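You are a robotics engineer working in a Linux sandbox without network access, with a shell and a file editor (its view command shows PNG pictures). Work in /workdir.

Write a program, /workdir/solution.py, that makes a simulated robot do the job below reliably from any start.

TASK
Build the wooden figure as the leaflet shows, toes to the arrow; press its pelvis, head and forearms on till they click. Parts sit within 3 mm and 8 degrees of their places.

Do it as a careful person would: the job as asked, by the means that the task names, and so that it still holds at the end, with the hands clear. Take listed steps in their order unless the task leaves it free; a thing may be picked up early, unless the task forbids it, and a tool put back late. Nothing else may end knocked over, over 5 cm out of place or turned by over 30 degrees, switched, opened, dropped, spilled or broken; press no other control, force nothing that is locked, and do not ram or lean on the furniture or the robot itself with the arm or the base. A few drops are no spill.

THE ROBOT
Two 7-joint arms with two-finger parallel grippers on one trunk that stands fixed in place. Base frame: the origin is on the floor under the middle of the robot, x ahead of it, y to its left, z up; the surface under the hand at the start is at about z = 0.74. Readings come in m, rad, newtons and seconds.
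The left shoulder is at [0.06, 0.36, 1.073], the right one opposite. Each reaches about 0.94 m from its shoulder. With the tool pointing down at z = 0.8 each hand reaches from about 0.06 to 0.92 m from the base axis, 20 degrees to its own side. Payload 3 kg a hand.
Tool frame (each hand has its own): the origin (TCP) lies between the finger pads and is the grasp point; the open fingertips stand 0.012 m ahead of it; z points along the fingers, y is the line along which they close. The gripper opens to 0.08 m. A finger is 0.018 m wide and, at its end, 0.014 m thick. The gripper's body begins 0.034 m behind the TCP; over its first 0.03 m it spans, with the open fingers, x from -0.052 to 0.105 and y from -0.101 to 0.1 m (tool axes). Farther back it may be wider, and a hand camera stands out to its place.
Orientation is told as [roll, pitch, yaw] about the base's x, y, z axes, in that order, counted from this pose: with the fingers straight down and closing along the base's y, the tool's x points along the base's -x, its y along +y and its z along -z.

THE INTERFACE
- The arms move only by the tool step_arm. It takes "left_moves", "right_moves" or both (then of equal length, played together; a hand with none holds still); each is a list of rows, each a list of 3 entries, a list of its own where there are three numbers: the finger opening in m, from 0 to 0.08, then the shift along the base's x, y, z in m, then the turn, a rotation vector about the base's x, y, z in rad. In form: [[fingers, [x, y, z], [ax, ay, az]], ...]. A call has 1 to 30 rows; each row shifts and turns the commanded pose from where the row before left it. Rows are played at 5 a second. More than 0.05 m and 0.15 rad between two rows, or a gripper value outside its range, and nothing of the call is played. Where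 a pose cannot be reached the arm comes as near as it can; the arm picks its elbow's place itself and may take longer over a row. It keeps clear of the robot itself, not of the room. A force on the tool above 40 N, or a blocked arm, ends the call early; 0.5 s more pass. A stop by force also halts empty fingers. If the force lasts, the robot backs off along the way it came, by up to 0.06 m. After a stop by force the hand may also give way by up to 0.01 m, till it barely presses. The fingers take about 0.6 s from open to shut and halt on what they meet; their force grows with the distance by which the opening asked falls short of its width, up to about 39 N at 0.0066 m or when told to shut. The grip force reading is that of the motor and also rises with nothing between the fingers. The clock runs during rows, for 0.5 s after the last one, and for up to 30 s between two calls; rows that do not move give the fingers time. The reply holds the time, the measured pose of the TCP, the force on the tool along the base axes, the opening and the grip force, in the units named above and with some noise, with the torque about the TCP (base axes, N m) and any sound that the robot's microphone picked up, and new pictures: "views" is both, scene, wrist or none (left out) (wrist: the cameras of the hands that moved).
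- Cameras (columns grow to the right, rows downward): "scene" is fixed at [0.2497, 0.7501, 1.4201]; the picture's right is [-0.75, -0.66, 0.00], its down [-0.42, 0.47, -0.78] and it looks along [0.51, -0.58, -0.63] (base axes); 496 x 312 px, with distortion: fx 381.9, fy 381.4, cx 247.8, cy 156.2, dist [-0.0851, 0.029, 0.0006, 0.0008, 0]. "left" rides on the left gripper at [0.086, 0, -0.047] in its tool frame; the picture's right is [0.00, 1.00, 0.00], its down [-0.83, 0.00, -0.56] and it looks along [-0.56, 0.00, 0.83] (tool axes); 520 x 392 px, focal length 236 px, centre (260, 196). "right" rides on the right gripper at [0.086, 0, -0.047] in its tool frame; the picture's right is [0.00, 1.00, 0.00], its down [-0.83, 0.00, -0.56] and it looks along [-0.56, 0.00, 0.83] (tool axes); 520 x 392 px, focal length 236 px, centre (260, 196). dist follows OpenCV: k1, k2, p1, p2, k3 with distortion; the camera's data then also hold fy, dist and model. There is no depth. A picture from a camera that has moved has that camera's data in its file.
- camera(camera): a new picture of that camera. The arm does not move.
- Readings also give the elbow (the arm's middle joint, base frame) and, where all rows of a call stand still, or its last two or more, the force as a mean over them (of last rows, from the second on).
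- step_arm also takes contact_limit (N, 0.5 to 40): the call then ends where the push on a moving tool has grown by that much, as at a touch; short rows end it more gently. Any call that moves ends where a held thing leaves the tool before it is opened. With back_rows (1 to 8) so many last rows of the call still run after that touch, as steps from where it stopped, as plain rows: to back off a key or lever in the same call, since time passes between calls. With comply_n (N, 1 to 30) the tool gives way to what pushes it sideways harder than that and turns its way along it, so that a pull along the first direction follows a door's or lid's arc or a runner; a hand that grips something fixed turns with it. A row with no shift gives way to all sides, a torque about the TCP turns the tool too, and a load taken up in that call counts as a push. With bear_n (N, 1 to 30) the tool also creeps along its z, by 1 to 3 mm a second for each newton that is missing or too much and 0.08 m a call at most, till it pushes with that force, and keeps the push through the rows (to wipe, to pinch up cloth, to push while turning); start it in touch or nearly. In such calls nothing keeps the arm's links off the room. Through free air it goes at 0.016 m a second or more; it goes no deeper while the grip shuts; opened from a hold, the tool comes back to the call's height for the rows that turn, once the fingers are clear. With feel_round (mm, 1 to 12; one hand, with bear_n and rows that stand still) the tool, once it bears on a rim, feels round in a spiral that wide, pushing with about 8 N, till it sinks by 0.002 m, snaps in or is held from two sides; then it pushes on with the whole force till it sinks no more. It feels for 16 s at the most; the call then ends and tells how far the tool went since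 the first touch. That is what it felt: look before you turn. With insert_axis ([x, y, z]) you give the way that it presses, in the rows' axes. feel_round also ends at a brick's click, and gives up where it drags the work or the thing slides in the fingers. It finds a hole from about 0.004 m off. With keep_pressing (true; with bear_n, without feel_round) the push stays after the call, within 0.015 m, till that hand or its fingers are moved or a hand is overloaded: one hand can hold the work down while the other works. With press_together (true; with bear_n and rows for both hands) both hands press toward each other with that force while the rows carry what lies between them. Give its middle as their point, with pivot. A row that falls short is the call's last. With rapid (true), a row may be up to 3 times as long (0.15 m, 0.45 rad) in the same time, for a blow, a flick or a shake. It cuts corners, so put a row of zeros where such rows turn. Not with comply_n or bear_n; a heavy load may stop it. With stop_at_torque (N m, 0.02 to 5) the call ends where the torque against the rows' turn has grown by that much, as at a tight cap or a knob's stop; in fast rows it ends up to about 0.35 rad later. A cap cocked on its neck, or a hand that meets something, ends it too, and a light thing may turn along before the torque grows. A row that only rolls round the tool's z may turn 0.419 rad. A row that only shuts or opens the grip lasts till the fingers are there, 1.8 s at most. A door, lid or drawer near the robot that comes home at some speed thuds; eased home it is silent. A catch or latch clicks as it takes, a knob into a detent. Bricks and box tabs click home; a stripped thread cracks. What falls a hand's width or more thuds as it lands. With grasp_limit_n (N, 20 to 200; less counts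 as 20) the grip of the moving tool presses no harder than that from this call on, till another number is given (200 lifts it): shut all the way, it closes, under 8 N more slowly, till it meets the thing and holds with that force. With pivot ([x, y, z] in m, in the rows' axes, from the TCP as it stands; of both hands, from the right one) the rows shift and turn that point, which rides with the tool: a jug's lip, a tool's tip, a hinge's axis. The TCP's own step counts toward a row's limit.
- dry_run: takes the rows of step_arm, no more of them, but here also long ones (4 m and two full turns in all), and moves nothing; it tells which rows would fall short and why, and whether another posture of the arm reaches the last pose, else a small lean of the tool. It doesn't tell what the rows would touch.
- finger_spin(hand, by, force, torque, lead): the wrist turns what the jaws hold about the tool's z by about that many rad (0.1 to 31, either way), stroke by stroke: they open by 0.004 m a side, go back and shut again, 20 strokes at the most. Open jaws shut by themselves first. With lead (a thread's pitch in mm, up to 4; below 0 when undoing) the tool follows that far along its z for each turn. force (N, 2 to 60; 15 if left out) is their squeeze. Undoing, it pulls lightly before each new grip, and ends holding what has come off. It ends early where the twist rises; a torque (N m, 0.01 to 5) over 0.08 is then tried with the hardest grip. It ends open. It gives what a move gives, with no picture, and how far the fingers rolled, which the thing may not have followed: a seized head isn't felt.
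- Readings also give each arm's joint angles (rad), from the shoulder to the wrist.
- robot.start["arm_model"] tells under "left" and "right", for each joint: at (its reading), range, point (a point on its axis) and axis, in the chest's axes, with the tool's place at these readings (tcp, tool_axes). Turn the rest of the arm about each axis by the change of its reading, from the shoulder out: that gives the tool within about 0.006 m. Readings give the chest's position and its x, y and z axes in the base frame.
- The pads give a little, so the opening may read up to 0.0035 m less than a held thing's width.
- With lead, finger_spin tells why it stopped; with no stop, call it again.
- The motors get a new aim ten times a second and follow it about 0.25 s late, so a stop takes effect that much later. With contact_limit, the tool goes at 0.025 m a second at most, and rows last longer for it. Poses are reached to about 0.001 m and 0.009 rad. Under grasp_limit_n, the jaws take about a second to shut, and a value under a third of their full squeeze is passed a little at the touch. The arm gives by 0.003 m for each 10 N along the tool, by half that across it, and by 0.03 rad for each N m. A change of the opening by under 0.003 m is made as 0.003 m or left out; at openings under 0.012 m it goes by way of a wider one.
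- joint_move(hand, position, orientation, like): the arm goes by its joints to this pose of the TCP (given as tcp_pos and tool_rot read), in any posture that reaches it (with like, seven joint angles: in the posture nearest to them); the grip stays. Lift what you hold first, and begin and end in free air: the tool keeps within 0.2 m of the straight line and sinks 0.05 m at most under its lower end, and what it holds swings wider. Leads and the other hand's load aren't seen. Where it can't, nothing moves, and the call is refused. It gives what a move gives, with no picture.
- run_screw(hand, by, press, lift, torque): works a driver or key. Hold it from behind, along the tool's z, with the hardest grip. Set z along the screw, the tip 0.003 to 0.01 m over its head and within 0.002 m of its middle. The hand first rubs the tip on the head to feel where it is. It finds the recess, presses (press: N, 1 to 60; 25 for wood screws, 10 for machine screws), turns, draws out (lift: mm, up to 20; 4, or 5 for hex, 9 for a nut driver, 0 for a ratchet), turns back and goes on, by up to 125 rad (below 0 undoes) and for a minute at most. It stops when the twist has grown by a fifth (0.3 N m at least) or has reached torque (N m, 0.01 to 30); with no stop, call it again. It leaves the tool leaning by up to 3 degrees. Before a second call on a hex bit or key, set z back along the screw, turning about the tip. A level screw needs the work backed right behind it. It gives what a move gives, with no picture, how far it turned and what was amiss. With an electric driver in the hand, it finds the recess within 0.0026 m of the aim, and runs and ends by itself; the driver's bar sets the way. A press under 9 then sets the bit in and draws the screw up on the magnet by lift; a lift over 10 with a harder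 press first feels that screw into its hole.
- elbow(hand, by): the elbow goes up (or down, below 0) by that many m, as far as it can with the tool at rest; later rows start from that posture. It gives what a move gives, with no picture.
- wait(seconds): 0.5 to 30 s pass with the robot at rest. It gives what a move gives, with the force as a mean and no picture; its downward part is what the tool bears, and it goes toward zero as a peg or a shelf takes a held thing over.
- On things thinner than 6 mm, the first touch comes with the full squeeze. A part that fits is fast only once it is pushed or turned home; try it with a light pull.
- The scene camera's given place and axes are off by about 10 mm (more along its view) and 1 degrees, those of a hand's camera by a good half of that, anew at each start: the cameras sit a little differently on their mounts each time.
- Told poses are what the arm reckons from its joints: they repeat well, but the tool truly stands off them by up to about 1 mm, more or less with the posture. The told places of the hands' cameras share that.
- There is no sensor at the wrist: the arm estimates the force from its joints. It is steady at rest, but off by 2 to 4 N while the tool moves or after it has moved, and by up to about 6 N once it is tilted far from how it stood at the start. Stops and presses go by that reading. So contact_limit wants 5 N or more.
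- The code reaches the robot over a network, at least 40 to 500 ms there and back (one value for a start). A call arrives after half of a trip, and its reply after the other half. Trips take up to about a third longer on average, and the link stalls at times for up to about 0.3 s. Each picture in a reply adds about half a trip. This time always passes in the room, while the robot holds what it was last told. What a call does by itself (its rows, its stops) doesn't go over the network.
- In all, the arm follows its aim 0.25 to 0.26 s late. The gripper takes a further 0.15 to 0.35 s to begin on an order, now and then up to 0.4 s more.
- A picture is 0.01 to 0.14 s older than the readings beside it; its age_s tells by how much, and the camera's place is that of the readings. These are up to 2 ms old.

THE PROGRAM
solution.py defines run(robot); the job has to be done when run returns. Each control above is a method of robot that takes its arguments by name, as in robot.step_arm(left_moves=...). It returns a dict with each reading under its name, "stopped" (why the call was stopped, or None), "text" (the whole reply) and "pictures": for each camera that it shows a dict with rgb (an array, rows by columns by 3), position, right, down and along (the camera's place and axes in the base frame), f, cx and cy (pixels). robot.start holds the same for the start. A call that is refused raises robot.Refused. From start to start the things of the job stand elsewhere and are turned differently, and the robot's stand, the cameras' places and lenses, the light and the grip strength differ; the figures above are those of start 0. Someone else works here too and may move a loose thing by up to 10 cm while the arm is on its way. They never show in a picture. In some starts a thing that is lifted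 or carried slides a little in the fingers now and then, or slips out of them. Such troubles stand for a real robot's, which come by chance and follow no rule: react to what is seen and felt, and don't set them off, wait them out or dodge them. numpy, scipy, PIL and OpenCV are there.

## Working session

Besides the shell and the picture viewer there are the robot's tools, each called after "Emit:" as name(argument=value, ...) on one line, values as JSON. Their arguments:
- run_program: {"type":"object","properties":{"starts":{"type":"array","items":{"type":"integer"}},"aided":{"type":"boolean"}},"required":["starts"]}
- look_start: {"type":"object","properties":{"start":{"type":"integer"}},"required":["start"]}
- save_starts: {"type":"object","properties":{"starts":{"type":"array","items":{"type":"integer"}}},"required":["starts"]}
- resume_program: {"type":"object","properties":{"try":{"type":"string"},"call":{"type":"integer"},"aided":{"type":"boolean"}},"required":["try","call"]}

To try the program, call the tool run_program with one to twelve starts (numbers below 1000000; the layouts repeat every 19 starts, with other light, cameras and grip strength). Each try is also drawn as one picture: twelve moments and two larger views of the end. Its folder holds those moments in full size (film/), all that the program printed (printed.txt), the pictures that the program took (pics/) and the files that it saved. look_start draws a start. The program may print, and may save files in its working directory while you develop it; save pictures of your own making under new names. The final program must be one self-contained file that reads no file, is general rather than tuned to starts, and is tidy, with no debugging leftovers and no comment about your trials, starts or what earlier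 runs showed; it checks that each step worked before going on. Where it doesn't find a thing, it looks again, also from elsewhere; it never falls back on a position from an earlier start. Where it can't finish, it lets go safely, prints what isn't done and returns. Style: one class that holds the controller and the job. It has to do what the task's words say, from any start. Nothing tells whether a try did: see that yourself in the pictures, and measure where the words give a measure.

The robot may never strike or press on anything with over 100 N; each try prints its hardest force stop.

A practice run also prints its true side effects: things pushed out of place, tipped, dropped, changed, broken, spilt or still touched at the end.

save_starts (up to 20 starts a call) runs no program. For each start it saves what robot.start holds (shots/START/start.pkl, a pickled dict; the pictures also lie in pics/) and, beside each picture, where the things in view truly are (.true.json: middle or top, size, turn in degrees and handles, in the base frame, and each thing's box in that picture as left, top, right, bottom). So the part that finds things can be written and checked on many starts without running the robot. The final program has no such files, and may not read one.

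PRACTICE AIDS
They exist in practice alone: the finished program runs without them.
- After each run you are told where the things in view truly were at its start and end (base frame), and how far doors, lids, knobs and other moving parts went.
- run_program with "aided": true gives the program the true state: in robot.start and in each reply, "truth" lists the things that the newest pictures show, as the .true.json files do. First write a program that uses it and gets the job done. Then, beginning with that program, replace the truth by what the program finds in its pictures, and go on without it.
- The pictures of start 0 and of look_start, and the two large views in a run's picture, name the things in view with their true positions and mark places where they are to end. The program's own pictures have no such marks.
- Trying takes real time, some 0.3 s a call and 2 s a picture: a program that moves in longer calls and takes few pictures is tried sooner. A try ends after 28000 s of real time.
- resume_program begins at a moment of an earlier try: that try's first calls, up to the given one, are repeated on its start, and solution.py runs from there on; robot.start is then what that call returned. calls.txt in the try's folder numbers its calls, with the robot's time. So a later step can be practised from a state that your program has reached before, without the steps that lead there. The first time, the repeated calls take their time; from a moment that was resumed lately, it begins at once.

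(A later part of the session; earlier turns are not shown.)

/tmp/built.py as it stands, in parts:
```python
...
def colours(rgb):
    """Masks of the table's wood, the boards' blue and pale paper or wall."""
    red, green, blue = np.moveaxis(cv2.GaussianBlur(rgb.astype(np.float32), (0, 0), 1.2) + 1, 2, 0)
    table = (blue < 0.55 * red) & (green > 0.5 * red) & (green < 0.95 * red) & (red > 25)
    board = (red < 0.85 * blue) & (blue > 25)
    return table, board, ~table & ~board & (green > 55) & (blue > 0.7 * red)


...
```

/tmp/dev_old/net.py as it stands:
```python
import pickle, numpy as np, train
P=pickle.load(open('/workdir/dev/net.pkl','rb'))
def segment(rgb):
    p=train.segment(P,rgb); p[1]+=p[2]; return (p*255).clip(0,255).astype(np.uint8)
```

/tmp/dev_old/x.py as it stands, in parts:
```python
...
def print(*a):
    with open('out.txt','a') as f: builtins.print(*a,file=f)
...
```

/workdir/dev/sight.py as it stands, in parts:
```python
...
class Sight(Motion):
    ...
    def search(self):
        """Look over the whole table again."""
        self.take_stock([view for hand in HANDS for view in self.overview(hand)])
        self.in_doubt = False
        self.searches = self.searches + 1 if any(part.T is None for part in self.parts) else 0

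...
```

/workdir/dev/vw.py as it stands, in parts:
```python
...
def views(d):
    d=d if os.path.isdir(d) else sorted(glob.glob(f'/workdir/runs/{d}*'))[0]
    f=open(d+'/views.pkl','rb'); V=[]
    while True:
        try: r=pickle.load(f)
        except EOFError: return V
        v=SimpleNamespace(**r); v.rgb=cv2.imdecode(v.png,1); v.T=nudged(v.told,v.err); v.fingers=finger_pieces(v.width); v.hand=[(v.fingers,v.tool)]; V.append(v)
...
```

```bash
cd /workdir/dev; cat train.py label3.py ev.py harness.py s.sh o.sh; pgrep -af train.py; ls -la net*.pkl; ls ../runs; du -sh ../lab ../runs; df -h /workdir | tail -1
```

```text
import numpy as np, cv2, glob, pickle, sys, time, os
cv2.setNumThreads(1)
def layers(a,b,c): return [('-',3,a),('-',a,a),('v',a,b),('-',b,b),('v',b,c),('v',c,c),('v',c,c),('^',c,c),('^',c,b),('^',b,a),('^',a,a),('-',a,6)]
OPS='--v-vvv^^^^-'
def widen(P,a,b,c,rng):
    out=[]
    for (op,ci,co),(W,bias) in zip(layers(a,b,c),P):
        o,i=W.shape[0],W.shape[1]//9; N=(rng.standard_normal((co,9,ci))*W.std()*0.7).astype(np.float32); N[:o]=0; N[:o,:,:i]=W.reshape(o,9,i)
        out.append((N.reshape(co,-1),np.append(bias,np.zeros(co-o,np.float32))))
    return out
F=np.float32
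def features(rgb):
    L=np.log(rgb.astype(F)+8); return np.stack([1.5*(L[...,1]-4.4),5*(L[...,0]-L[...,1])-1,3*(L[...,1]-L[...,2])-1])
def cols(x):
    C,B,H,W=x.shape; p=np.zeros((C,B,H+2,W+2),F); p[:,:,1:-1,1:-1]=x; c=np.empty((9,C,B,H,W),F)
    for k in range(9): c[k]=p[:,:,k//3:k//3+H,k%3:k%3+W]
    return c.reshape(9*C,-1)
def pool(x): x=x[:,:,::2]+x[:,:,1::2]; return (x[...,::2]+x[...,1::2])
def up(x): return x.repeat(2,3).repeat(2,2)
def forward(P,x,keep=None):
    skips=[]
    for i,(op,(W,b)) in enumerate(zip(OPS,P)):
        co=len(b)
        if op=='v': skips.append(x); x=pool(x)*F(0.25)
        if op=='^': x=up(x)+skips.pop()
        c=cols(x); y=W@c; y+=b[:,None]; x=y.reshape(co,*x.shape[1:])
        if i<len(P)-1: x=np.maximum(x,F(0.1)*x)
        if keep is not None: keep.append((c,x))
    return x
def backward(P,keep,g):
    G=[None]*len(P); skips=[]
    for i in range(len(P)-1,-1,-1):
        op=OPS[i]; c,y=keep[i]; W=P[i][0]; co,ci=W.shape[0],W.shape[1]//9
        if i<len(P)-1: g=g*((y>0)*F(0.9)+F(0.1))
        gf=g.reshape(co,-1); G[i]=((c@gf.T).T,gf.sum(1))
        if i==0: break
        g=(W.reshape(co,9,ci)[:,::-1].transpose(2,1,0).reshape(ci,9*co)@cols(g)).reshape(ci,*g.shape[1:])
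        if op=='^': skips.append(g); g=pool(g)
        if op=='v': g=up(g*F(0.25))+skips.pop()
    return G
def softmax(z): e=np.exp(z-z.max(0)); return e/e.sum(0)
def segment(P,rgb):
    x=features(cv2.copyMakeBorder(rgb,0,8,0,8,cv2.BORDER_REFLECT))[:,None]
    return softmax(forward(P,x))[:,0,:392,:520]
S=96
class Data:
    def __init__(s,names,seed):
        s.rng=np.random.default_rng(seed); s.index=[]; w=[]
        for n in names:
            for i,sp in enumerate(pickle.load(open(n+'_spots.pkl','rb'))):
                s.index.append((n,i,sp)); w.append(1+min((0.01/np.maximum(sp[:,3],0.1)**2).sum(),3))
        s.w=np.array(w)/sum(w); s.items=[s.read() for _ in range(160)]; s.hard=[]; s.spots=[]; s.k=0
    def read(s):
        n,i,sp=s.index[s.rng.choice(len(s.index),p=s.w)]
        return np.array(np.load(n+'_rgb.npy',mmap_mode='r')[i]),np.array(np.load(n+'_lab.npy',mmap_mode='r')[i]),sp
    def crop(s):
        r=s.rng; u=r.random(); s.k+=1
        if s.k%8==0: s.items[s.k//8%len(s.items)]=s.read()
        i=s.items[r.integers(len(s.items))]; c=r.uniform([30,30],[490,362])
        if u<0.7 and len(i[2]):
            w=1/np.maximum(i[2][:,3],0.07)**2; x,y,rad,d=i[2][r.choice(len(w),p=w/w.sum())]; c=np.array([x,y])+r.normal(0,10+0.45*min(rad,110),2)
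        elif u<0.82 and s.hard: i,*c=s.hard[r.integers(len(s.hard))]; c=np.array(c)+r.normal(0,12,2)
        rgb,lab,_=i; c=np.clip(c,20,[500,372])
        if r.random()<0.5: k=1; a=r.integers(4)*np.pi/2; c=np.floor(c)+0.5
        else: k=np.exp(r.uniform(-0.4,0.2)); a=r.uniform(0,6.283)
        A=k*np.array([[np.cos(a),-np.sin(a)],[np.sin(a),np.cos(a)]])*[r.choice([-1,1]),1]
        im=cv2.warpAffine(rgb,np.column_stack([A,c-A@np.full(2,(S-1)/2)]),(S,S),flags=cv2.INTER_CUBIC|cv2.WARP_INVERSE_MAP,borderMode=cv2.BORDER_REFLECT).astype(F)
        lb=cv2.warpAffine(lab,np.column_stack([A,2*c+0.5-A@np.full(2,(2*S-1)/2)]),(2*S,2*S),flags=cv2.INTER_NEAREST|cv2.WARP_INVERSE_MAP,borderValue=255)
        if r.random()<0.3: im=cv2.GaussianBlur(im,(0,0),r.uniform(0.3,0.9))
        elif r.random()<0.15: im=im+r.uniform(0,0.7)*(im-cv2.GaussianBlur(im,(0,0),1))
        im=np.maximum(im,0)/F(128); im=im**F(np.exp(r.normal(0,0.08)))*(128*np.exp(r.normal(0,0.2)+r.normal(0,0.035,3))).astype(F)
        g=im.mean(2,keepdims=True); im=g+(im-g)*F(np.exp(r.normal(0,0.06)))
        if r.random()<0.5: im+=r.standard_normal((S,S,1),F)*F(r.uniform(0,3))+r.standard_normal((S,S,3),F)*F(r.uniform(0,2))
        t=np.stack([cv2.resize((lb==m).astype(F),(S,S),interpolation=cv2.INTER_AREA) for m in range(6)])
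        ok=t.sum(0)>0.99; top=t.argmax(0).astype(np.uint8); K=np.ones((5,5),np.uint8)
        edge=cv2.dilate(top,K)!=cv2.erode(top,K)
        w=ok*(0.6+1.5*edge+2*cv2.dilate((t[2]+t[3]>0.2).astype(np.uint8),K))
        return features(np.clip(im,0,255)),t,w.astype(F),(i,A,c)
def quant(P):
    out=[]
    for W,b in P:
        s=np.maximum(abs(W).max(1,keepdims=True),1e-4)/31; s=s.astype(np.float16).astype(F); out.append(((np.round(W/s)*s).astype(F),b))
    return out
if __name__=='__main__':
    out,steps,lr0,init=sys.argv[1],int(sys.argv[2]),float(sys.argv[3]),sys.argv[4]
    names=[n[:-8] for n in sorted(glob.glob('/workdir/lab/*_rgb.npy')) if not any(h in n for h in os.environ.get('HOLD','xx').split())]
    D=Data(names,int(time.time())); print(len(D.items),len(D.spots),flush=True); rng=np.random.default_rng(0)
    P=pickle.load(open(init,'rb'))
    if len(sys.argv)>5: P=widen(P,*eval(sys.argv[5]),rng)
    P=[[W.copy(),b.copy()] for W,b in P]; M=[[0*a for a in p] for p in P]; Q=[[0*a for a in p] for p in P]; run=0; t0=time.time(); B=6; norm=None
    for step in range(1,steps+1):
        G=[[0*a for a in p] for p in P]; Pq=quant(P) if step>0.8*steps else P
        for _ in range(B):
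            x,t,w,(i,A,c)=D.crop(); keep=[]; p=softmax(forward(Pq,x[:,None],keep))[:,0]
            l=w*(t*np.log((t+1e-6)/(p+1e-6))).sum(0); run+=l.mean()/B
            bad=cv2.blur(l,(7,7))
            if bad.max()>1.2 and step>500:
                yy,xx=np.unravel_index(bad.argmax(),bad.shape); D.hard.append((i,*(c+A@(np.array([xx,yy])-(S-1)/2)))); D.hard=D.hard[-120:]
            for a,g in zip(G,backward(Pq,keep,((p-t)*w/F(S*S*B))[:,None])): a[0]+=g[0]; a[1]+=g[1]
        n=np.sqrt(sum((a**2).sum() for g in G for a in g)); norm=n if norm is None else 0.98*norm+0.02*min(n,3*norm); k=F(min(1,2*norm/n))
        lr=lr0*min(step/200,1)*(0.01+0.99*min(1,(1-step/steps)/0.7))
        for p,g,m,q in zip(P,G,M,Q):
            for j in range(2):
                m[j]=0.9*m[j]+F(0.1)*k*g[j]; q[j]=0.99*q[j]+F(0.01)*(k*g[j])**2
                p[j]-=(F(lr)*(m[j]/F(1-0.9**step)/(np.sqrt(q[j]/F(1-0.99**step))+F(1e-8))+(F(0.03)*p[j] if j==0 else 0))).astype(F)
        if step%500==0: print(step,round(run/500,4),int(time.time()-t0),flush=True); run=0; pickle.dump(P,open(out,'wb'))
    pickle.dump(quant(P),open(out,'wb'))
"""usage: label3.py RUN... : labels logged views from truth + raw image edges (independent of the net)"""
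from vw import *
from label import render,hull_mask,spots,save,IGN
from harness import NAMES as NM
import vision, collections
MID={k:(lambda c:(c.min(0)+c.max(0))/2)(np.vstack([p.corners for p in s.pieces])) for k,s in SHAPES.items()}
MID['chest']=np.array([0,0,0.030]); MID['head']=np.array([0,0,0.0205])
def raw_edges(v,px,n,materials,reach):
    off=np.arange(-np.ceil(reach)-1.5,np.ceil(reach)+1.6,0.25); tang=n[:,::-1]*[1,-1]
    prof=sum(sample(v.lab,px[:,None]+off[:,None]*n[:,None]+s*tang[:,None]) for s in(-1,0,1))/3
    g=np.linalg.norm(prof[:,4:]-prof[:,:-4],axis=2); pl=off[2:-2]; pk=(g*np.exp(-(pl/reach)**2)).argmax(1); top=g[np.arange(len(g)),pk]
    w=np.maximum(g-0.6*top[:,None],0)*(abs(pl-pl[pk][:,None])<1.3)
    return (w*pl).sum(1)/w.sum(1).clip(1e-6),np.clip((top-2)/6,0,1)*(abs(pl[pk])<reach)
vision.find_edges=raw_edges
def quality(v,k,T,O):
    p,n,m=outline(v,SHAPES[k].pieces,T,O)
    if len(p)<10: return 1.0,len(p)
    px,d=project(v,apply(T,p)); off,cl=raw_edges(v,px,n,m,max(3.0,0.002*v.f/d.mean())); ok=cl>0.3
    return ((abs(off)<0.8+0.0003*v.f/d)[ok].sum()+3)/(ok.sum()+4),len(p)
def start_pose(k,T,t,mounted):
    if k in('foot','chest','pelvis','base'):
        per=2*np.pi if k in('foot','base') else np.pi
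        if abs(T[2,0])<0.7:
            a=(np.radians(t['yaw'])-np.arctan2(T[1,0],T[0,0])+per/2)%per-per/2; c=apply(T,MID[k])
            if abs(a)>0.015: T=pose(c)@turn(Z,a)@pose(-c)@T
    tilt=np.arccos(T[2,2].clip(-1,1)); a=np.radians(t['tilt'])-tilt; c=apply(T,MID[k])
    if tilt>0.3 and 0.015<abs(a)<0.25: T=pose(c)@turn(unit(np.cross(Z,T[:3,2])),a)@pose(-c)@T; a=0
    e=t['centre']-c; L=np.linalg.norm(e)
    return shifted(T,e*max(0,1-0.0007/L)),abs(a)
STAT=collections.Counter()
def label(v):
    v.lab=cv2.cvtColor(v.rgb.astype(np.float32)/255,cv2.COLOR_RGB2Lab)*np.float32([0.7,1.5,1.5])
    B=allbodies(v); mounted=list(v.mounted)+[False]; truth=[t for t in v.truth if t['name'] in NM]; full=len(v.truth)>=16
    D=np.array([[np.linalg.norm(apply(T,MID[k])-t['centre']) if NM[t['name']]==k else 1 for t in truth] for k,T in B]).reshape(len(B),-1)
    for j,(k,T) in enumerate(B):
        if k=='foot' and mounted[j]:
            for n,t in enumerate(truth):
                if t['name']=='figure foot': D[j,n]=min(D[j,n],np.linalg.norm(apply(pose(T[:3,3])@turn(Z,np.radians(t['yaw'])),MID[k])-t['centre']))
    pairs={j:n for j,n in zip(*linear_sum_assignment(np.minimum(D,0.02))) if D[j,n]<0.008}
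    keep,doubt,balls=[],[],[]
    for j,(k,T) in enumerate(B):
        held=bool(v.held) and j==len(B)-1
        if j in pairs:
            if k=='foot' and mounted[j]:
                t=truth[pairs[j]]; T=pose(T[:3,3])@turn(Z,np.radians(t['yaw'])); b=[(T0,truth[pairs[i]]) for i,(a,T0) in enumerate(B) if a=='base' and i in pairs]
                e=t['centre']-apply(T,MID[k]); B[j]=(k,shifted(T,e*[.5,.5,.3])); continue
            T,a=start_pose(k,T,truth[pairs[j]],mounted[j]); B[j]=(k,T)
            if a>0.12 and k not in('knee','waist'): doubt.append((k,T,0.006))
    for j,(k,T) in enumerate(B):
        held=bool(v.held) and j==len(B)-1; px,dp=project(v,apply(T,SHAPES[k].skin[::5]))
        if not (in_picture(v,px,-5)&(dp>0)).any(): continue
        O=[(SHAPES[a].pieces,b) for i,(a,b) in enumerate(B) if i!=j]
        turning=[0.02,0.02,0.02] if held or k=='forearm' else [0.01,0.01,0.015] if mounted[j] and k!='base' else [0.002,0.002,0.004]
        if k in('knee','waist','head') and held: turning=0.08
        if j not in pairs and mounted[j] and k in('chest','forearm'): turning=[0.02,0.02,0.06]
        if j in pairs and mounted[j] and k=='foot': keep.append((k,T)); STAT['foot/true']+=1; continue
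        Tv=fit(k,T,[v],O,0.0005 if j in pairs else 0.0009,turning,axes=T[:3,:3],search=0.0015 if j in pairs else 0.0025)[0]; q,n=quality(v,k,Tv,O); B[j]=(k,Tv)
        bad=q<(0.55 if j in pairs else 0.66); key=k+('/held' if held else '/mounted' if mounted[j] else ''); STAT[key]+=1; STAT[key+' bad']+=bad
        if bad: doubt.append((k,Tv,0.002 if j in pairs else 0.005))
        keep.append((k,Tv))
    for n,t in enumerate(truth):
        if n not in pairs.values(): balls.append(ball(np.array(t['centre'])*1000,np.linalg.norm(t['size'])*500+2)/1000); STAT['unmatched '+NM[t['name']]]+=1
    boards=[apply(T,block([0.008-h[0],h[0]-0.008],[0.008-h[1],h[1]-0.008],[0,0.009])) for T,h in v.boards]
    lab=render(v,keep,[],boards); g=np.zeros_like(lab)
    for k,T,grow in doubt:
        for p in SHAPES[k].pieces:
            if k!='base' or p.material!=DISC: hull_mask(v,apply(T,p.corners+grow*unit(p.corners-p.centre)),g,2)
            else:
                r=np.zeros_like(lab); hull_mask(v,apply(T,p.corners),r); g|=cv2.dilate(r,np.ones((13,13)))-cv2.erode(r,np.ones((13,13)))
    for p in balls: hull_mask(v,p,g)
    lab[g>0]=IGN
    return lab,spots(v,keep)
def picture(v,lab):
    im=cv2.resize(v.rgb,None,fx=2,fy=2,interpolation=cv2.INTER_CUBIC); K=np.ones((2,2),np.uint8); e=(cv2.dilate(lab,K)!=cv2.erode(lab,K))
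    top=cv2.dilate(np.where(lab==IGN,0,lab).astype(np.uint8),K); im[e&(top>0)]=COL[top[e&(top>0)]]; im[lab==IGN]=im[lab==IGN]//2+np.uint8([90,0,90]); return im[...,::-1]
def chosen(r):
    V=views(r); out=[]; first=next(v for v in V if v.bodies)
    for v in V:
        if not hasattr(v,'mounted'):
            b=[T for k,T in v.bodies if k=='base']; v.mounted=[k=='base' or bool(b) and np.linalg.norm((T-b[0])[:2,3])<0.1 and T[2,3]>0.758 and (T[2,3]>0.9 or np.linalg.norm((T-b[0])[:2,3])<0.02) for k,T in v.bodies]
    errs={v.side:v.err for v in V[::-1] if v.bodies}
    for i,v in enumerate(V):
        v.index=i
        if not v.bodies: v.bodies,v.mounted,v.boards=first.bodies,first.mounted,first.boards; v.T=nudged(v.told,errs[v.side])
        elif len(v.bodies)+bool(v.held)<18: continue
        if not any(abs(o.T-v.T)[:3,3].max()<0.008 and abs(o.T-v.T).max()<0.1 and bool(o.held)==bool(v.held) and sum(o.mounted)==sum(v.mounted) for o in out): out.append(v)
    return out
if __name__=='__main__':
    for r in sys.argv[1:]:
        V=chosen(r); R=[label(v) for v in V]; save(r,[(v.rgb,*x) for v,x in zip(V,R)]); print(r,len(V),flush=True)
    print({k:f'{STAT[k+" bad"]}/{n}' for k,n in sorted(STAT.items()) if not k.endswith('bad')})
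import sys,pickle,numpy as np,cv2,train
for n in sys.argv[2:]:
    P=pickle.load(open(n,'rb')); C=np.zeros((6,6)); 
    for r in sys.argv[1].split(','):
        R=np.load(f'/workdir/lab/{r}_rgb.npy',mmap_mode='r'); L=np.load(f'/workdir/lab/{r}_lab.npy',mmap_mode='r')
        for i in range(0,len(R),3):
            p=train.segment(P,np.array(R[i])).argmax(0); l=np.array(L[i]); ok=(cv2.dilate(l,np.ones((4,4)))==cv2.erode(l,np.ones((4,4))))[1::2,1::2]; l=l[1::2,1::2]; ok&=l<6
            C+=np.bincount(l[ok]*6+p[ok],minlength=36).reshape(6,6)
    print(n,'recall',(np.diag(C)/C.sum(1)).round(3),'prec',(np.diag(C)/C.sum(0)).round(3))
"""dev wrapper: logs everything, saves views and per-step states"""
import re, sys, os, time, pickle, traceback, builtins
import job, sight, find, motion
from job import *
np.set_printoptions(precision=1,suppress=True,linewidth=200)
NAMES={'figure base':'base','figure foot':'foot','figure shin':'shin','knee ball':'knee','figure thigh':'thigh','waist ball':'waist','figure chest':'chest','figure neck':'neck','upper arm':'upper arm','figure pelvis':'pelvis','figure head':'head','figure forearm':'forearm'}
def log(*a):
    with open('out.txt','a') as f: builtins.print(*a,file=f)
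job.print=lambda t:None if t.startswith('Mishap') else builtins.print(t[:300])
mm=lambda v:np.asarray(v)*1000
def stuck_init(self,*a): Exception.__init__(self,*a); log('!! STUCK',*a,'@',traceback.extract_stack()[-2].name)
Stuck.__init__=stuck_init
_fit=sight.fit; LAST={'fit':(0,0,0)}
def fit_spy(*a,**k): r=_fit(*a,**k); LAST['fit']=r; return r
sight.fit=job.fit=fit_spy
def sh(): return f'sh{LAST["fit"][1]:.2f}/{LAST["fit"][2]}'
class Dev(Job):
    tries=8
    def __init__(s,robot,saved=None):
        if saved: s.__dict__.update(saved); s.robot=robot; s.state.update(robot.start); s.patch()
        else: super().__init__(robot); s.n=0
        s.nv=0; s.vf=open('views.pkl','wb'); s.t0=time.time()
    def patch(s):
        for k,v in vars(Job(SimpleNamespace(start=s.state))).items(): s.__dict__.setdefault(k,v)
        for k,t in figure_seats().items():
            if k!='base': s.seats[k].at,s.seats[k].pin,s.seats[k].spins=t.at,t.pin,t.spins
    first=0
    def steps(s):
        s.list=super().steps()[s.first:int(open('/workdir/dev/last.txt').read())+1 if os.path.exists('/workdir/dev/last.txt') else None]; s.step=s.first-1; return s.list
    def persist(s,step,*a,**k):
        if step==s.park: return super().persist(step,*a,**k)
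        s.step+=1; log(f'== step {s.step} {s.list[s.step-s.first][0]} c{s.n} t{s.state["time"]:.1f} real{time.time()-s.t0:.0f}')
        d={k:v for k,v in s.__dict__.items() if k not in('robot','vf','list')}; d['state']={k:v for k,v in s.state.items() if k!='pictures'}
        pickle.dump(d,open(f'state{s.step}.pkl','wb'))
        return super().persist(step,*a,tries=min(s.tries,k['tries']))
    def call(s,control,**a):
        try: r=super().call(control,**a)
        except s.robot.Refused as e: log('   refused',control,str(e)[:260],'from',np.round(s.joints(a['hand']),2).tolist() if 'hand' in a else '','like',np.round(a.get('like',0),2).tolist()); raise
        s.n+=1
        with open('joints.pkl','ab') as f: pickle.dump(dict(n=s.n,control=control,args=a,text=r['text'],time=r['time'],q={h:s.joints(h) for h in HANDS},tool={h:s.tool(h) for h in HANDS}),f)
        ex=[l for l in r['text'].split('\n') if not l.startswith(('left_','right_','time','chest','stop')) and 'joints allow' not in l and 'hardest press' not in l]
        hs=[h for h in HANDS if h+'_moves' in a or a.get('hand')==h]
        if r['stopped'] or ex or a.get('contact_limit',0)>10:
            log(f"   c{s.n} {control} lim={a.get('contact_limit')}",re.sub(r'stopped in |the force on the tool|\(\w+ hand\)','',str(r['stopped']))[:70],ex,*[f"{h[0]} F{np.array(r[h+'_contact_force'])} p{mm(r[h+'_tcp_pos'])}" for h in hs])
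        return r
    def look(s,hand,*g,**k):
        s.state.pop('pictures',None)
        try: return super().look(hand,*g,**k)
        finally:
            p=s.state.get('pictures',{}).get(hand)
            if p is not None:
                part=s.held[hand]; pickle.dump(dict(png=cv2.imencode('.png',p['rgb'])[1],told=told_camera(p),err=s.mount_error[hand],f=p['f'],centre=np.array([p['cx'],p['cy']])-0.5,tool=s.tool(hand),width=s.width(hand),side=hand,call=s.n,step=getattr(s,'step',-1),
                    held=(part.kind,part.grip) if part else None,held_number=part.number if part else None,numbers=[q.number for q in s.standing()],mounted=[q.mounted for q in s.standing()],
                    tools={h:(s.tool(h),s.width(h),(s.held[h].kind,s.held[h].grip) if s.held[h] else None) for h in HANDS},
                    bodies=[(q.kind,q.T) for q in s.standing()],boards=s.boards,truth=s.state.get('truth')),s.vf); s.vf.flush(); s.nv+=1
    def terr(s,part,T=None):
        T=part.T if T is None else T
        if T is None: return ''
        c=np.vstack([p.corners for p in SHAPES[part.kind].pieces]); c=apply(T,(c.min(0)+c.max(0))/2)
        ts=[t for t in s.state.get('truth') or [] if NAMES.get(t['name'])==part.kind]
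        if not ts: return ''
        t=min(ts,key=lambda t:np.linalg.norm(c-t['centre'])); return f"err{mm(c-t['centre'])} tilt{np.degrees(np.arccos(T[2,2].clip(-1,1))):.0f}/{t['tilt']} yaw{np.degrees(np.arctan2(T[1,0],T[0,0])):.0f}/{t['yaw']:.0f}"
    def measure_grip(s,hand,view,settling):
        p=s.held[hand]; g=p.grip
        try: super().measure_grip(hand,view,settling)
        finally:
            m=SHAPES[p.kind].middle; d=mm(apply(p.grip,m)-apply(g,m)); a=np.degrees(gap(g,p.grip)[1])
            if abs(d).max()>0.5 or abs(a).max()>1 or LAST['fit'][1]<0.7: log(f'   v{s.nv} grip {p.kind} d{d} a{a}',sh(),s.terr(p,view.tool@p.grip))
    def measure_mounted(s,p,views,tip=None):
        g=p.T
        try: super().measure_mounted(p,views,tip)
        finally: log(f'   v{s.nv-1} carrier {p.kind} d{mm(p.T[:3,3]-g[:3,3])} a{np.degrees(gap(g,p.T)[1])}',sh(),s.terr(p))
    def recognise(s,p,views):
        g=p.T; super().recognise(p,views); m=SHAPES[p.kind].middle; log(f'   v{s.nv-1} see {p.kind} d{mm(apply(p.T,m)-apply(g,m))}',sh(),s.terr(p))
    def sits(s,p,views):
        r=super().sits(p,views); log(f'   v{s.nv-1} sits {p.kind} {r} d{mm(gap(p.T,LAST["fit"][0])[0])}',sh(),s.terr(p)); return r
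    def take_stock(s,views):
        super().take_stock(views); log(f'v{s.nv} stock missing',[p.kind for p in s.parts if p.T is None],'lying',[p.kind for p in s.standing() if p.T[2,2]<0.95 and not p.mounted])
    def explore(s):
        super().explore(); log('scene',np.round([s.front,s.back,s.end],2).tolist(),len(s.boards),*[mm(e) for e in s.mount_error.values()])
        pickle.dump({'T':[p.T for p in s.parts]}|{k:getattr(s,k) for k in ('boards','fixtures','front','back','end')}|{'start':{k:v for k,v in s.robot.start.items() if k not in('pictures','truth')}},open('scene.pkl','wb'))
    def grip(s,plan):
        g=plan.grasp; log(f'c{s.n} grip {plan.part.kind} {plan.hand} at{mm(plan.part.T[:3,3])} tilt{np.degrees(np.arccos(-g.tool[2,2].clip(-1,1))):.0f} w{mm(g.width):.0f}+{mm(g.opening-g.width):.0f} cost{plan.cost:.1f}'); super().grip(plan)
    def put_down(s,hand,goals):
        p=s.held[hand]; super().put_down(hand,goals); log(f'   put {p.kind} at{mm(p.T[:3,3])} z{p.T[2,2]:.2f}',sh())
    def over_seat(s,hand,seat):
        r=super().over_seat(hand,seat); log(f'   v{s.nv-1} c{s.n} over seat {mm(r)} pin{mm(seat.pin):.0f} F{np.array(s.state[hand+"_contact_force"])}'); return r
    def foot_angle(s,seat):
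        a=super().foot_angle(seat); log(f'   v{s.nv-1} foot angle {np.degrees(a):.1f}',sh(),s.terr(seat.part)); return a
    def nudge(s,seat,a,b): log(f'   nudge {np.degrees(a):.1f} -> {np.degrees(b):.1f}'); super().nudge(seat,a,b)
def run(robot,cls=Dev):
    first,saved=0,None
    if os.path.exists('/workdir/dev/resume.txt'):
        r,first=open('/workdir/dev/resume.txt').read().split(); first=int(first); saved=pickle.load(open(f'/workdir/runs/{r}/state{first}.pkl','rb'))
    d=cls(robot,saved)
    d.first=first
    try: d.build(); builtins.print('done',d.n,d.nv,d.state['time'])
    except Exception as e: log(traceback.format_exc()[-900:]); builtins.print('failed',repr(e))
#!/bin/bash
# s.sh RUNPREFIX : mishaps per run
for d in /workdir/runs/$1*; do echo "## $(basename $d)"; awk '/^== step/{st=$3} /^c[0-9]+ grip/{g=$1" "$3" "$4} /STUCK|leant|refused|left the tool|pop|Error|stock missing \[.[a-z]/{sub(/^ +/,""); print "s" st, "[" g "]", $0}' $d/out.txt | sed 's/!! STUCK//; s/  */ /g; s/refused joint_move//' | cut -c1-${2:-170} | uniq -c -w 60 | sed 's/^ *//' | head -${3:-25}; done
#!/bin/bash
# o.sh RUN [from-pattern] [lines]
f=$(ls -d /workdir/runs/$1*|head -1)/out.txt
awk "/${2:-.}/,0" $f | grep -v "  v[0-9]* grip " | sed 's/stopped in row/row/; s/ hand): the force on the too*l*/)/; s/ step_arm//; s/ \[\] / /; s/  */ /g' | cut -c1-170 | head -${3:-70}
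-rw-r--r-- 1 agent agent  92577 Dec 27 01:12 net.pkl
-rw-r--r-- 1 agent agent  92543 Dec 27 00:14 net0.pkl
-rw-r--r-- 1 agent agent  92577 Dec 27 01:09 net1.pkl
-rw-r--r-- 1 agent agent  92577 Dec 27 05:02 net2.pkl
-rw-r--r-- 1 agent agent 149992 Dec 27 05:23 net3.pkl
002_start0
003_start0
004_start5
005_start5
006_start19
006_start20
006_start21
006_start23
006_start24
006_start27
006_start29
006_start32
006_start34
006_start35
007_start7
008_start7
009_start38
010_start39
010_start40
010_start41
010_start42
010_start43
010_start44
010_start45
010_start46
010_start47
010_start48
011_start38
012_start49
013_start50
014_start57
015_start57
016_start57
017_start57
018_start52
018_start55
018_start56
019_start58
019_start60
020_start60
021_start60
022_start58
023_start62
023_start65
023_start67
023_start69
024_start59
024_start61
024_start63
024_start64
2.8G	../lab
2.7G	../runs
/dev/vda        252G  7.0G   75G   9% /
```

```bash
cd /workdir/dev; ls ../lab | sed 's/_rgb.npy//;s/_lab.npy//;s/_spots.pkl//' | sort -u | tr '\n' ' '; cat vw.py label4.py data.py; sed -n 1,77p label.py | grep -n "def save" -A8; ls ../shots | tr '\n' ' '; ls ../runs/024_start61 ../runs/024_start61/pics | head -30
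```

```text
006_start19 006_start20 006_start21 006_start23 006_start24 006_start27 006_start29 006_start32 006_start34 006_start35 009_start38 010_start39 010_start40 010_start41 010_start42 010_start43 010_start44 010_start45 010_start46 010_start47 010_start48 011_start38 012_start49 013_start50 014_start57 016_start57 019_start58 019_start60 023_start62 023_start65 023_start67 023_start69 """usage: vw.py RUN 'indices' [size] : crops of logged views with overlays and net maps"""
from data import *
from show import sheet
from net import segment
def views(d):
    d=d if os.path.isdir(d) else sorted(glob.glob(f'/workdir/runs/{d}*'))[0]
    f=open(d+'/views.pkl','rb'); V=[]
    while True:
        try: r=pickle.load(f)
        except EOFError: return V
        v=SimpleNamespace(**r); v.rgb=cv2.imdecode(v.png,1); v.T=nudged(v.told,v.err); v.fingers=finger_pieces(v.width); v.hand=[(v.fingers,v.tool)]; V.append(v)
def allbodies(v): return v.bodies+([(v.held[0],v.tool@v.held[1])] if v.held else [])
def mapimg(m): return np.dstack([m[STEEL]//2+m[DISC]//2,m[WOOD]-np.minimum(m[WOOD],m[HOLE])//1+0*m[0],np.maximum(m[HOLE],m[STEEL])])
if __name__=='__main__':
    V=views(sys.argv[1]); ims=[]; r=int(sys.argv[3]) if len(sys.argv)>3 else 80; maps=len(sys.argv)>4
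    for i in eval(sys.argv[2]):
        v=V[i]; c=project(v,apply(v.tool,[0,0,0.012]))[0] if r<196 else np.array([260,196])
        x0,y0=np.clip(c-r,0,np.maximum([520-2*r,392-2*r],0)).astype(int); box=(x0,y0,x0+2*r,y0+2*r); sc=400/(2*r)
        im=np.ascontiguousarray(overlay(v,allbodies(v),sc,box)); cv2.putText(im,str(i),(3,15),0,0.5,(0,0,255),1); ims.append(im)
        if maps: ims.append(cv2.resize(mapimg(segment(v.rgb))[y0:y0+2*r,x0:x0+2*r],None,fx=sc,fy=sc))
    sheet(ims,4,'/workdir/v/a.png')
"""relabels the old collection runs with label3's method"""
from label3 import *
for d in RUNS[int(sys.argv[1])::2]:
    V,tr=load(d); B=pickle.load(open(d+'/bodies.pkl','rb'))
    for v in V: v.maps=np.zeros((6,392,520),np.uint8); v.clear=clear_mask(v)
    seg([v for v in V if v.survey],'net1.pkl'); boards=find_scenery([v for v in V if v.survey])[1]
    for v in V: v.bodies,v.truth,v.boards,v.held,v.mounted=list(B),tr,boards,None,[k=='base' for k,_ in B]
    R=[label(v) for v in V]; save(os.path.basename(d),[(v.rgb,*x) for v,x in zip(V,R)]); print(d[-11:],len(V),len(B),len(tr),flush=True)
print({k:f'{STAT[k+" bad"]}/{n}' for k,n in sorted(STAT.items()) if not k.endswith('bad')})
from find import *
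from collect import unpack,NAMES
import pickle,glob,os,sys,time
np.set_printoptions(precision=2,suppress=True,linewidth=200)
def mkview(r,hand,err=np.zeros(6)):
    p=r['pictures'][hand]; told=told_camera(p)
    v=SimpleNamespace(side=hand,rgb=p['rgb'],told=told,T=nudged(told,err),f=p['f'],centre=np.array([p['cx'],p['cy']])-0.5,
        tool=pose(r[hand+'_tcp_pos'],Rotation.from_euler('xyz',r[hand+'_tool_rot']).as_matrix()@TOOL_DOWN),fingers=finger_pieces(r[hand+'_grip_width'])); v.hand=[(v.fingers,v.tool)]; return v
def load(d):
    """views (survey flagged) and truth of a collection run"""
    old=not os.path.exists(d+'/data.pkl')
    L=pickle.load(open(d+('/log.pkl' if old else '/data.pkl'),'rb'))
    if not old: L=[unpack(r) for r in L]
    V=[mkview(r,h) for r in L[1:] for h in r['pictures']]
    ns=16 if old else 12 if '009_' in d else 14 if '010_' in d else 16
    for i,v in enumerate(V): v.survey=i<ns
    cf=d+'/cal.pkl'
    if not os.path.exists(cf):
        t=time.time(); c={h:calibrate([v for v in V if v.survey and v.side==h]) for h in HANDS}; pickle.dump(c,open(cf,'wb'))
        print(d,round(time.time()-t,1),*[f'{c[h][0]*1000} {c[h][1]*1000:.2f}' for h in HANDS])
    c=pickle.load(open(cf,'rb'))
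    for v in V: v.T=nudged(v.told,c[v.side][0])
    truth={}
    for r in L:
        for t in r.get('truth',[]):
            k=next((k for k in truth if k[0]==t['name'] and np.linalg.norm(np.subtract(k[1],t['centre']))<0.004),(t['name'],tuple(t['centre']))); truth[k]=t
    return V,list(truth.values())
NAMES['figure forearm']='forearm'
def truth_pose(t):
    k=NAMES[t['name']]; R=turn(Z,np.radians(t['yaw'])); c=np.array(t['centre'])
    z=TABLE+(0.008 if t['foot_top_z'][0]>0.744 else 0)
    T=pose([c[0],c[1],z])@R
    if k=='foot': T=T@pose([0,0.0125,0])
    return k,T
RUNS=sorted(glob.glob('/workdir/runs/006_*')+glob.glob('/workdir/runs/009_*')+glob.glob('/workdir/runs/010_*'))
COL=np.array([[0,0,0],[0,255,0],[255,0,0],[0,255,255],[255,0,255],[0,0,255],[255,255,0]])
def overlay(v,bodies,sc=3,box=None):
    im=v.rgb; x0,y0,x1,y1=box or (0,0,520,392)
    im=cv2.resize(im[y0:y1,x0:x1],None,fx=sc,fy=sc,interpolation=cv2.INTER_CUBIC)
    for i,(k,T) in enumerate(bodies):
        p,n,m=outline(v,SHAPES[k].pieces,T,[(SHAPES[a].pieces,b) for j,(a,b) in enumerate(bodies) if j!=i])
        for uv,mm in zip(project(v,apply(T,p))[0],m):
            u=((uv-[x0,y0]+0.5)*sc).astype(int); cv2.rectangle(im,tuple(u-1),tuple(u),tuple(int(c) for c in COL[mm]),-1)
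    return im[...,::-1]
def seg(V,net):
    import train
    P=pickle.load(open(net,'rb'))
    for v in V:
        p=train.segment(P,v.rgb); p[WOOD]+=p[HOLE]; v.maps=(p*255).clip(0,255).astype(np.uint8); v.clear=clear_mask(v)
if __name__=='__main__':
    for d in RUNS: load(d)
45:def save(name,items):
46-    os.makedirs('/workdir/lab',exist_ok=True)
47-    np.save(f'/workdir/lab/{name}_rgb.npy',np.array([i[0] for i in items])); np.save(f'/workdir/lab/{name}_lab.npy',np.array([i[1] for i in items]))
48-    pickle.dump([i[2] for i in items],open(f'/workdir/lab/{name}_spots.pkl','wb'))
49-def find_boards(V):
50-    xs,ys=np.arange(0.25,1.1,0.002),np.arange(-0.7,0.7,0.002); G=block(xs,ys,[0.748]).reshape(len(xs),-1,3); n=np.zeros(G.shape[:2]); k=n.copy()
51-    for v in V:
52-        px,d=project(v,G); t,b,_=colours(v.rgb); ok=(d>0)&(np.linalg.norm(G-v.T[:3,3],axis=2)<0.55)
53-        n+=ok*sample((t|b).astype(np.uint8),px); k+=ok*sample(b.astype(np.uint8),px)
0 1 10 11 12 13 14 15 16 17 18 2 3 4 5 6 7 8 9 ../runs/024_start61:
calls.txt
film
film.png
joints.pkl
out.txt
pics
printed.txt
scene.pkl
solution.py
state0.pkl
state1.pkl
state10.pkl
state11.pkl
state12.pkl
state13.pkl
state14.pkl
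state2.pkl
state3.pkl
state4.pkl
state5.pkl
state6.pkl
state7.pkl
state8.pkl
state9.pkl
views.pkl

../runs/024_start61/pics:
000_left.json
000_left.png
```

```bash
cd /workdir/dev; export OPENBLAS_NUM_THREADS=1; cat > /tmp/wb.py <<'E'
import sys; sys.path.insert(0,'/workdir/dev')
from vw import *
def tone(rgb):
    m=colours(rgb)[0]; L=np.log(cv2.blur(rgb.astype(np.float32),(3,3))[m]+1)
    return np.array([np.median(L[:,0]-L[:,1]),np.median(L[:,1]-L[:,2]),np.exp(np.median(L[:,1])),m.mean()])
for d in sorted(glob.glob('/workdir/runs/02[34]_*')+glob.glob('/workdir/runs/01[89]_*')):
    V=views(d)
    for h in HANDS:
        s=tone(cv2.imread(d+f'/pics/000_{h}.png')[...,::-1])
        W=np.array([tone(v.rgb) for v in V if v.side==h][:60])
        if len(W)<9: W=np.vstack([W,W[-1:]])
        print(d[-11:],h[0],'start',s,'survey',np.median(W[:8],0)[:3],'sd',W[:8].std(0)[:3],'later',np.median(W[8:],0)[:3],W[8:].std(0)[:3])
E
python3 /tmp/wb.py 2>&1 | grep -v Warn | sed 's/  */ /g'; tail -2 /tmp/tr3.txt
```

```text
018_start52 l start [ 0.33 0.69 105.33 0.63] survey [ 0.33 0.68 107.28] sd [0. 0.02 4.38] later [ 0.33 0.67 112.67] [0. 0. 0.]
018_start52 r start [ 0.34 0.67 108.44 0.54] survey [ 0.33 0.65 107.11] sd [0.01 0.03 3.93] later [ 0.33 0.63 110.56] [0. 0. 0.]
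018_start55 l start [ 0.34 0.68 106.89 0.62] survey [ 0.34 0.69 111.39] sd [0.01 0.02 4.85] later [ 0.34 0.66 114.44] [0. 0. 0.]
018_start55 r start [ 0.35 0.69 108.78 0.49] survey [ 0.35 0.68 113.39] sd [0. 0.02 4.68] later [ 0.35 0.65 113.44] [0. 0. 0.]
018_start56 l start [ 0.33 0.65 122.22 0.6 ] survey [ 0.33 0.65 118.94] sd [0.01 0.02 9.67] later [ 0.32 0.62 119.89] [0. 0. 0.]
018_start56 r start [ 0.3 0.64 102.56 0.45] survey [ 0.3 0.64 105.56] sd [0. 0.01 4.95] later [ 0.29 0.6 116.44] [0. 0. 0.]
019_start58 l start [ 0.31 0.67 110.78 0.49] survey [ 0.31 0.66 100.67] sd [0.01 0.03 5.15] later [ 0.32 0.66 92.5 ] [0.01 0.03 7.5 ]
019_start58 r start [ 0.31 0.68 104.89 0.4 ] survey [ 0.3 0.66 113.44] sd [0. 0.02 6.33] later [ 0.3 0.58 120.39] [ 0.03 0.1 15.12]
019_start60 l start [ 0.3 0.69 120.33 0.49] survey [ 0.29 0.67 120.78] sd [0.01 0.03 7.97] later [ 0.3 0.68 113.33] [ 0.01 0.03 10.77]
019_start60 r start [ 0.33 0.69 104.44 0.45] survey [ 0.32 0.68 128.56] sd [0. 0.02 4.91] later [ 0.32 0.66 119.89] [0.01 0.05 9.25]
023_start62 l start [ 0.3 0.66 115.56 0.53] survey [ 0.3 0.65 121.11] sd [0. 0.02 8.54] later [ 0.31 0.65 108.78] [0.01 0.02 8.56]
023_start62 r start [ 0.34 0.69 98.22 0.39] survey [ 0.33 0.66 107.39] sd [0.01 0.03 6.22] later [ 0.31 0.6 108.78] [ 0.01 0.04 12.86]
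023_start65 l start [ 0.35 0.73 98.56 0.66] survey [ 0.34 0.72 107.89] sd [0. 0.02 4.65] later [ 0.35 0.71 96.67] [0. 0.02 9.83]
023_start65 r start [ 0.31 0.71 95.78 0.43] survey [ 0.31 0.69 101.67] sd [0. 0.02 3.96] later [ 0.29 0.68 106.89] [ 0.01 0.03 10.16]
023_start67 l start [ 0.35 0.69 106.11 0.58] survey [ 0.35 0.69 101.5 ] sd [0. 0.03 5.58] later [ 0.36 0.68 95.44] [0.01 0.02 9.74]
023_start67 r start [ 0.35 0.69 104.78 0.53] survey [ 0.35 0.67 106.89] sd [0. 0.03 4.9 ] later [ 0.34 0.65 107.5 ] [0.01 0.02 9.42]
023_start69 l start [ 0.32 0.69 123.56 0.48] survey [ 0.32 0.69 117.22] sd [ 0.01 0.03 10.34] later [ 0.33 0.68 103.33] [ 0.01 0.03 13.55]
023_start69 r start [ 0.34 0.67 104.22 0.4 ] survey [ 0.33 0.66 115.39] sd [0. 0.02 5.2 ] later [ 0.33 0.62 68.44] [ 0.03 0.04 34.43]
024_start59 l start [ 0.35 0.7 97.11 0.6 ] survey [ 0.35 0.68 100.17] sd [ 0.01 0.03 10.63] later [ 0.36 0.69 89.56] [0. 0.02 6.5 ]
024_start59 r start [ 0.35 0.67 105.78 0.5 ] survey [ 0.33 0.64 126.5 ] sd [0.01 0.03 8.34] later [ 0.33 0.64 121.56] [ 0.01 0.06 10.1 ]
024_start61 l start [ 0.44 0.79 113.33 0.37] survey [ 0.44 0.79 120.94] sd [0. 0.02 6.72] later [ 0.44 0.78 106.39] [ 0.01 0.03 11.74]
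024_start61 r start [ 0.37 0.77 88.22 0.38] survey [ 0.36 0.72 103.89] sd [0. 0.03 6.55] later [ 0.35 0.69 106.22] [ 0.01 0.04 12.42]
024_start63 l start [ 0.37 0.78 105.33 0.67] survey [ 0.37 0.78 107.39] sd [0.01 0.02 6.97] later [ 0.37 0.77 106.06] [0.01 0.03 8.95]
024_start63 r start [ 0.3 0.74 118.44 0.36] survey [ 0.3 0.74 121.11] sd [0. 0.02 5.68] later [ 0.3 0.74 120.17] [0.01 0.02 9.05]
024_start64 l start [ 0.33 0.69 125.11 0.63] survey [ 0.34 0.69 115.78] sd [0.01 0.02 9.26] later [ 0.34 0.67 103.72] [ 0.01 0.03 11.39]
024_start64 r start [ 0.27 0.65 132. 0.55] survey [ 0.28 0.66 121.5 ] sd [0. 0.02 5.32] later [ 0.26 0.62 129.06] [ 0.01 0.04 15.9 ]
28500 0.1412 2461
29000 0.1296 2497
```

```bash
cd /workdir/dev; export OPENBLAS_NUM_THREADS=1; grep -c "" ../runs/0[12]*/out.txt | tr '\n' ' ' | sed 's#../runs/##g; s#/out.txt##g'; echo; for d in ../runs/01[1-9]* ../runs/02*; do grep -H "left the tool\|thud" $d/out.txt | cut -c9-200; done | head -20; echo; for d in ../runs/01[1-9]* ../runs/02*; do grep -H " grip .* d\[" $d/out.txt | python3 -c "
import sys,re
for l in sys.stdin:
    m=re.search(r'd\[([^\]]*)\]',l); d=[float(x) for x in m.group(1).split()]
    if max(map(abs,d))>3.5: print(l[8:].replace('/out.txt','').strip()[:150])
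"; done | head -50
```

```text
010_start39:22 010_start40:3 010_start41:5 010_start42:6 010_start43:17 010_start44:7 010_start45:12 010_start46:5 010_start47:17 010_start48:10 011_start38:104 012_start49:93 013_start50:265 014_start57:274 015_start57:35 016_start57:161 017_start57:26 018_start52:2 018_start55:2 018_start56:2 019_start58:211 019_start60:428 020_start60:13 021_start60:19 023_start62:391 023_start65:424 023_start67:377 023_start69:436 024_start59:228 024_start61:173 024_start63:57 024_start64:274 
013_start50/out.txt:   c64 step_arm lim=None None ['heard: thud'] l F[ 0.7 -0.9  1.2] p[684.  -14.6 898. ]
014_start57/out.txt:   c113 step_arm lim=None None ['heard: thud'] r F[-1.   1.4  0.6] p[595.4  15.5 899.6]
014_start57/out.txt:   c149 step_arm lim=None None ['heard: thud'] l F[0.9 0.5 0.2] p[593.7 -16.2 899.9]
016_start57/out.txt:   c483 step_arm lim=None stopped in row 4 (right hand): the held thing left ['heard: thud'] r F[-0.1  1.   0.4] p[ 595.  -129.1 1081.1]
016_start57/out.txt:   c484 step_arm lim=9 None ['heard: thud'] r F[-1.2  0.8 -0.3] p[ 595.3 -121.1 1074.7]
019_start58/out.txt:   c72 joint_move lim=None stopped (right hand): the held thing left the tool ['heard: thud'] r F[ 0.7 -2.1  0.1] p[ 713.6 -457.1 1045.1]
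019_start58/out.txt:   c139 step_arm lim=None None ['heard: thud'] l F[-0.7  0.7  2. ] p[665.7  12.7 899.9]
019_start58/out.txt:   c185 step_arm lim=None None ['heard: thud'] l F[ 0.9 -0.6  0.2] p[665.  -14.5 899.3]
019_start60/out.txt:   c82 step_arm lim=None None ['heard: thud'] l F[-0.5  2.3  0.9] p[597.   13.5 899.7]
023_start62/out.txt:   c116 step_arm lim=None None ['heard: thud'] l F[-1.8  1.9 -0.8] p[604.4   4.  901.4]
023_start62/out.txt:   c171 step_arm lim=None None ['heard: thud'] l F[-1.7  0.9  0.2] p[602.4 -27.8 900.8]
023_start65/out.txt:   c95 step_arm lim=None None ['heard: thud'] l F[-0.7 -0.8  0.1] p[606.   44.4 899.3]
023_start65/out.txt:   c486 joint_move lim=None stopped : the held thing left the tool; the commanded pose is now the  ['heard: thud'] r F[-0.1  1.5 -0.9] p[ 641.2 -126.5 1109.1]
023_start67/out.txt:   c81 step_arm lim=None None ['heard: thud'] l F[ 0.   0.  -0.1] p[603.3  12.8 897.5]
023_start67/out.txt:   c122 step_arm lim=None None ['heard: thud'] l F[1.  0.2 0.8] p[593.2 -22.1 898.2]
023_start69/out.txt:   c93 step_arm lim=None None ['heard: thud'] l F[-0.7 -0.6  0.6] p[605.9  13.7 898. ]
023_start69/out.txt:   c151 step_arm lim=None None ['heard: thud'] r F[ 0.2 -1.2  0.4] p[606.5 -14.3 898.1]
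024_start59/out.txt:   c66 step_arm lim=None None ['heard: thud'] l F[ 0.7 -0.1  0.4] p[637.   14.5 897.9]
024_start59/out.txt:   c105 step_arm lim=None None ['heard: thud'] r F[ 0.5  1.7 -0.2] p[636.3 -13.4 899.8]
024_start61/out.txt:   c45 step_arm lim=None row 6 : the held thing left the tool; the commanded pose is now the me [] l F[ 0.4  0.3 -0.1] p[ 533.8 -133.6  818.7]

011_start38:   v18 grip foot d[-1.6 -0.2  3.9] a[-0.3  5.7 -0.9] sh0.67/63 err[ 3.3 -0.5 -2.1] tilt6/0 yaw-107/-108
011_start38:   v19 grip foot d[-4.4 -0.3  2. ] a[-15.  -10.9   2.9] sh0.64/69 err[-8.2  0.4 -3. ] tilt18/6 yaw95/89
012_start49:   v26 grip foot d[ 1.8 -1.3 11.2] a[ 0.   3.3 -0.4] sh0.24/110 err[ -2.   -4.3 -11.1] tilt4/0 yaw-30/-31
012_start49:   v27 grip foot d[-7.3  0.6 -7.8] a[ 1.  -4.2 -0.4] sh0.90/92 err[ 3.   3.8 -5.9] tilt4/4 yaw-29/-31
012_start49:   v51 grip foot d[-3.8 -0.9  8. ] a[-0.1 14.7 -0.4] sh0.28/110 err[ 3.6  3.1 -7.2] tilt15/0 yaw-45/-45
016_start57:   v10 grip waist d[-0.1  0.2 -4. ] a[ 0. -0. -0.] sh0.28/72 err[-0.  -0.2  0.7] tilt0/1 yaw134/-92
023_start69:   v123 grip pelvis d[ 5.  -0.2 -0.3] a[ 1.  -1.6 -0.2] sh0.74/151 err[-3.7 -0.6  1.5] tilt3/4 yaw88/87
023_start69:   v124 grip pelvis d[ 4.8 -0.1 -0.3] a[ 1.5 -1.5  0.8] sh0.75/150 err[-3.8 -1.9  1.7] tilt2/4 yaw88/87
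023_start69:   v127 grip pelvis d[ 4.8 -0.2 -0.3] a[ 0.8 -1.4 -0.1] sh0.72/149 err[-4.6 -0.5  2. ] tilt3/4 yaw88/87
023_start69:   v128 grip pelvis d[ 5.1 -0.1 -0.2] a[ 1.5 -2.2  0.5] sh0.75/149 err[-4.6 -1.7  1.9] tilt3/4 yaw88/87
023_start69:   v131 grip pelvis d[ 3.9 -0.1 -0.3] a[ 2.1 -0.8  0.6] sh0.80/148 err[-5.5 -1.5  3.3] tilt2/6 yaw87/87
023_start69:   v132 grip pelvis d[ 3.7 -0.1 -0.2] a[ 2.7 -1.  -0.7] sh0.82/147 err[-4.9 -0.3  3.5] tilt3/6 yaw86/87
023_start69:   v136 grip pelvis d[ 3.8 -0.1 -0.2] a[ 2.2 -1.1 -0.1] sh0.78/147 err[-6.5 -0.9  2.9] tilt2/6 yaw87/87
023_start69:   v147 grip pelvis d[ 3.6 -0.1 -0.2] a[ 2.3 -0.6 -0.6] sh0.73/147 err[-6.4 -0.7  3.5] tilt3/7 yaw87/87
023_start69:   v148 grip pelvis d[ 3.6 -0.1 -0.2] a[ 2.1 -1.2 -1.1] sh0.75/146 err[-6.8 -0.8  2.7] tilt3/7 yaw87/87
024_start61:   v79 grip shin d[ 4.1  0.3 -1.5] a[ 0.  -6.7  0. ] sh0.35/81 err[1.9 3.4 1.7] tilt7/1 yaw-90/-39
024_start63:   v71 grip base d[ 1.7 -0.3 28.6] a[0.1 0.2 0.1] sh0.18/350 err[ 0.3 -0.3 -0.9] tilt0/0 yaw-90/-90grep: ../runs/022_start58/out.txt: No such file or directory
grep: ../runs/022_start58/out.txt: No such file or directory
```

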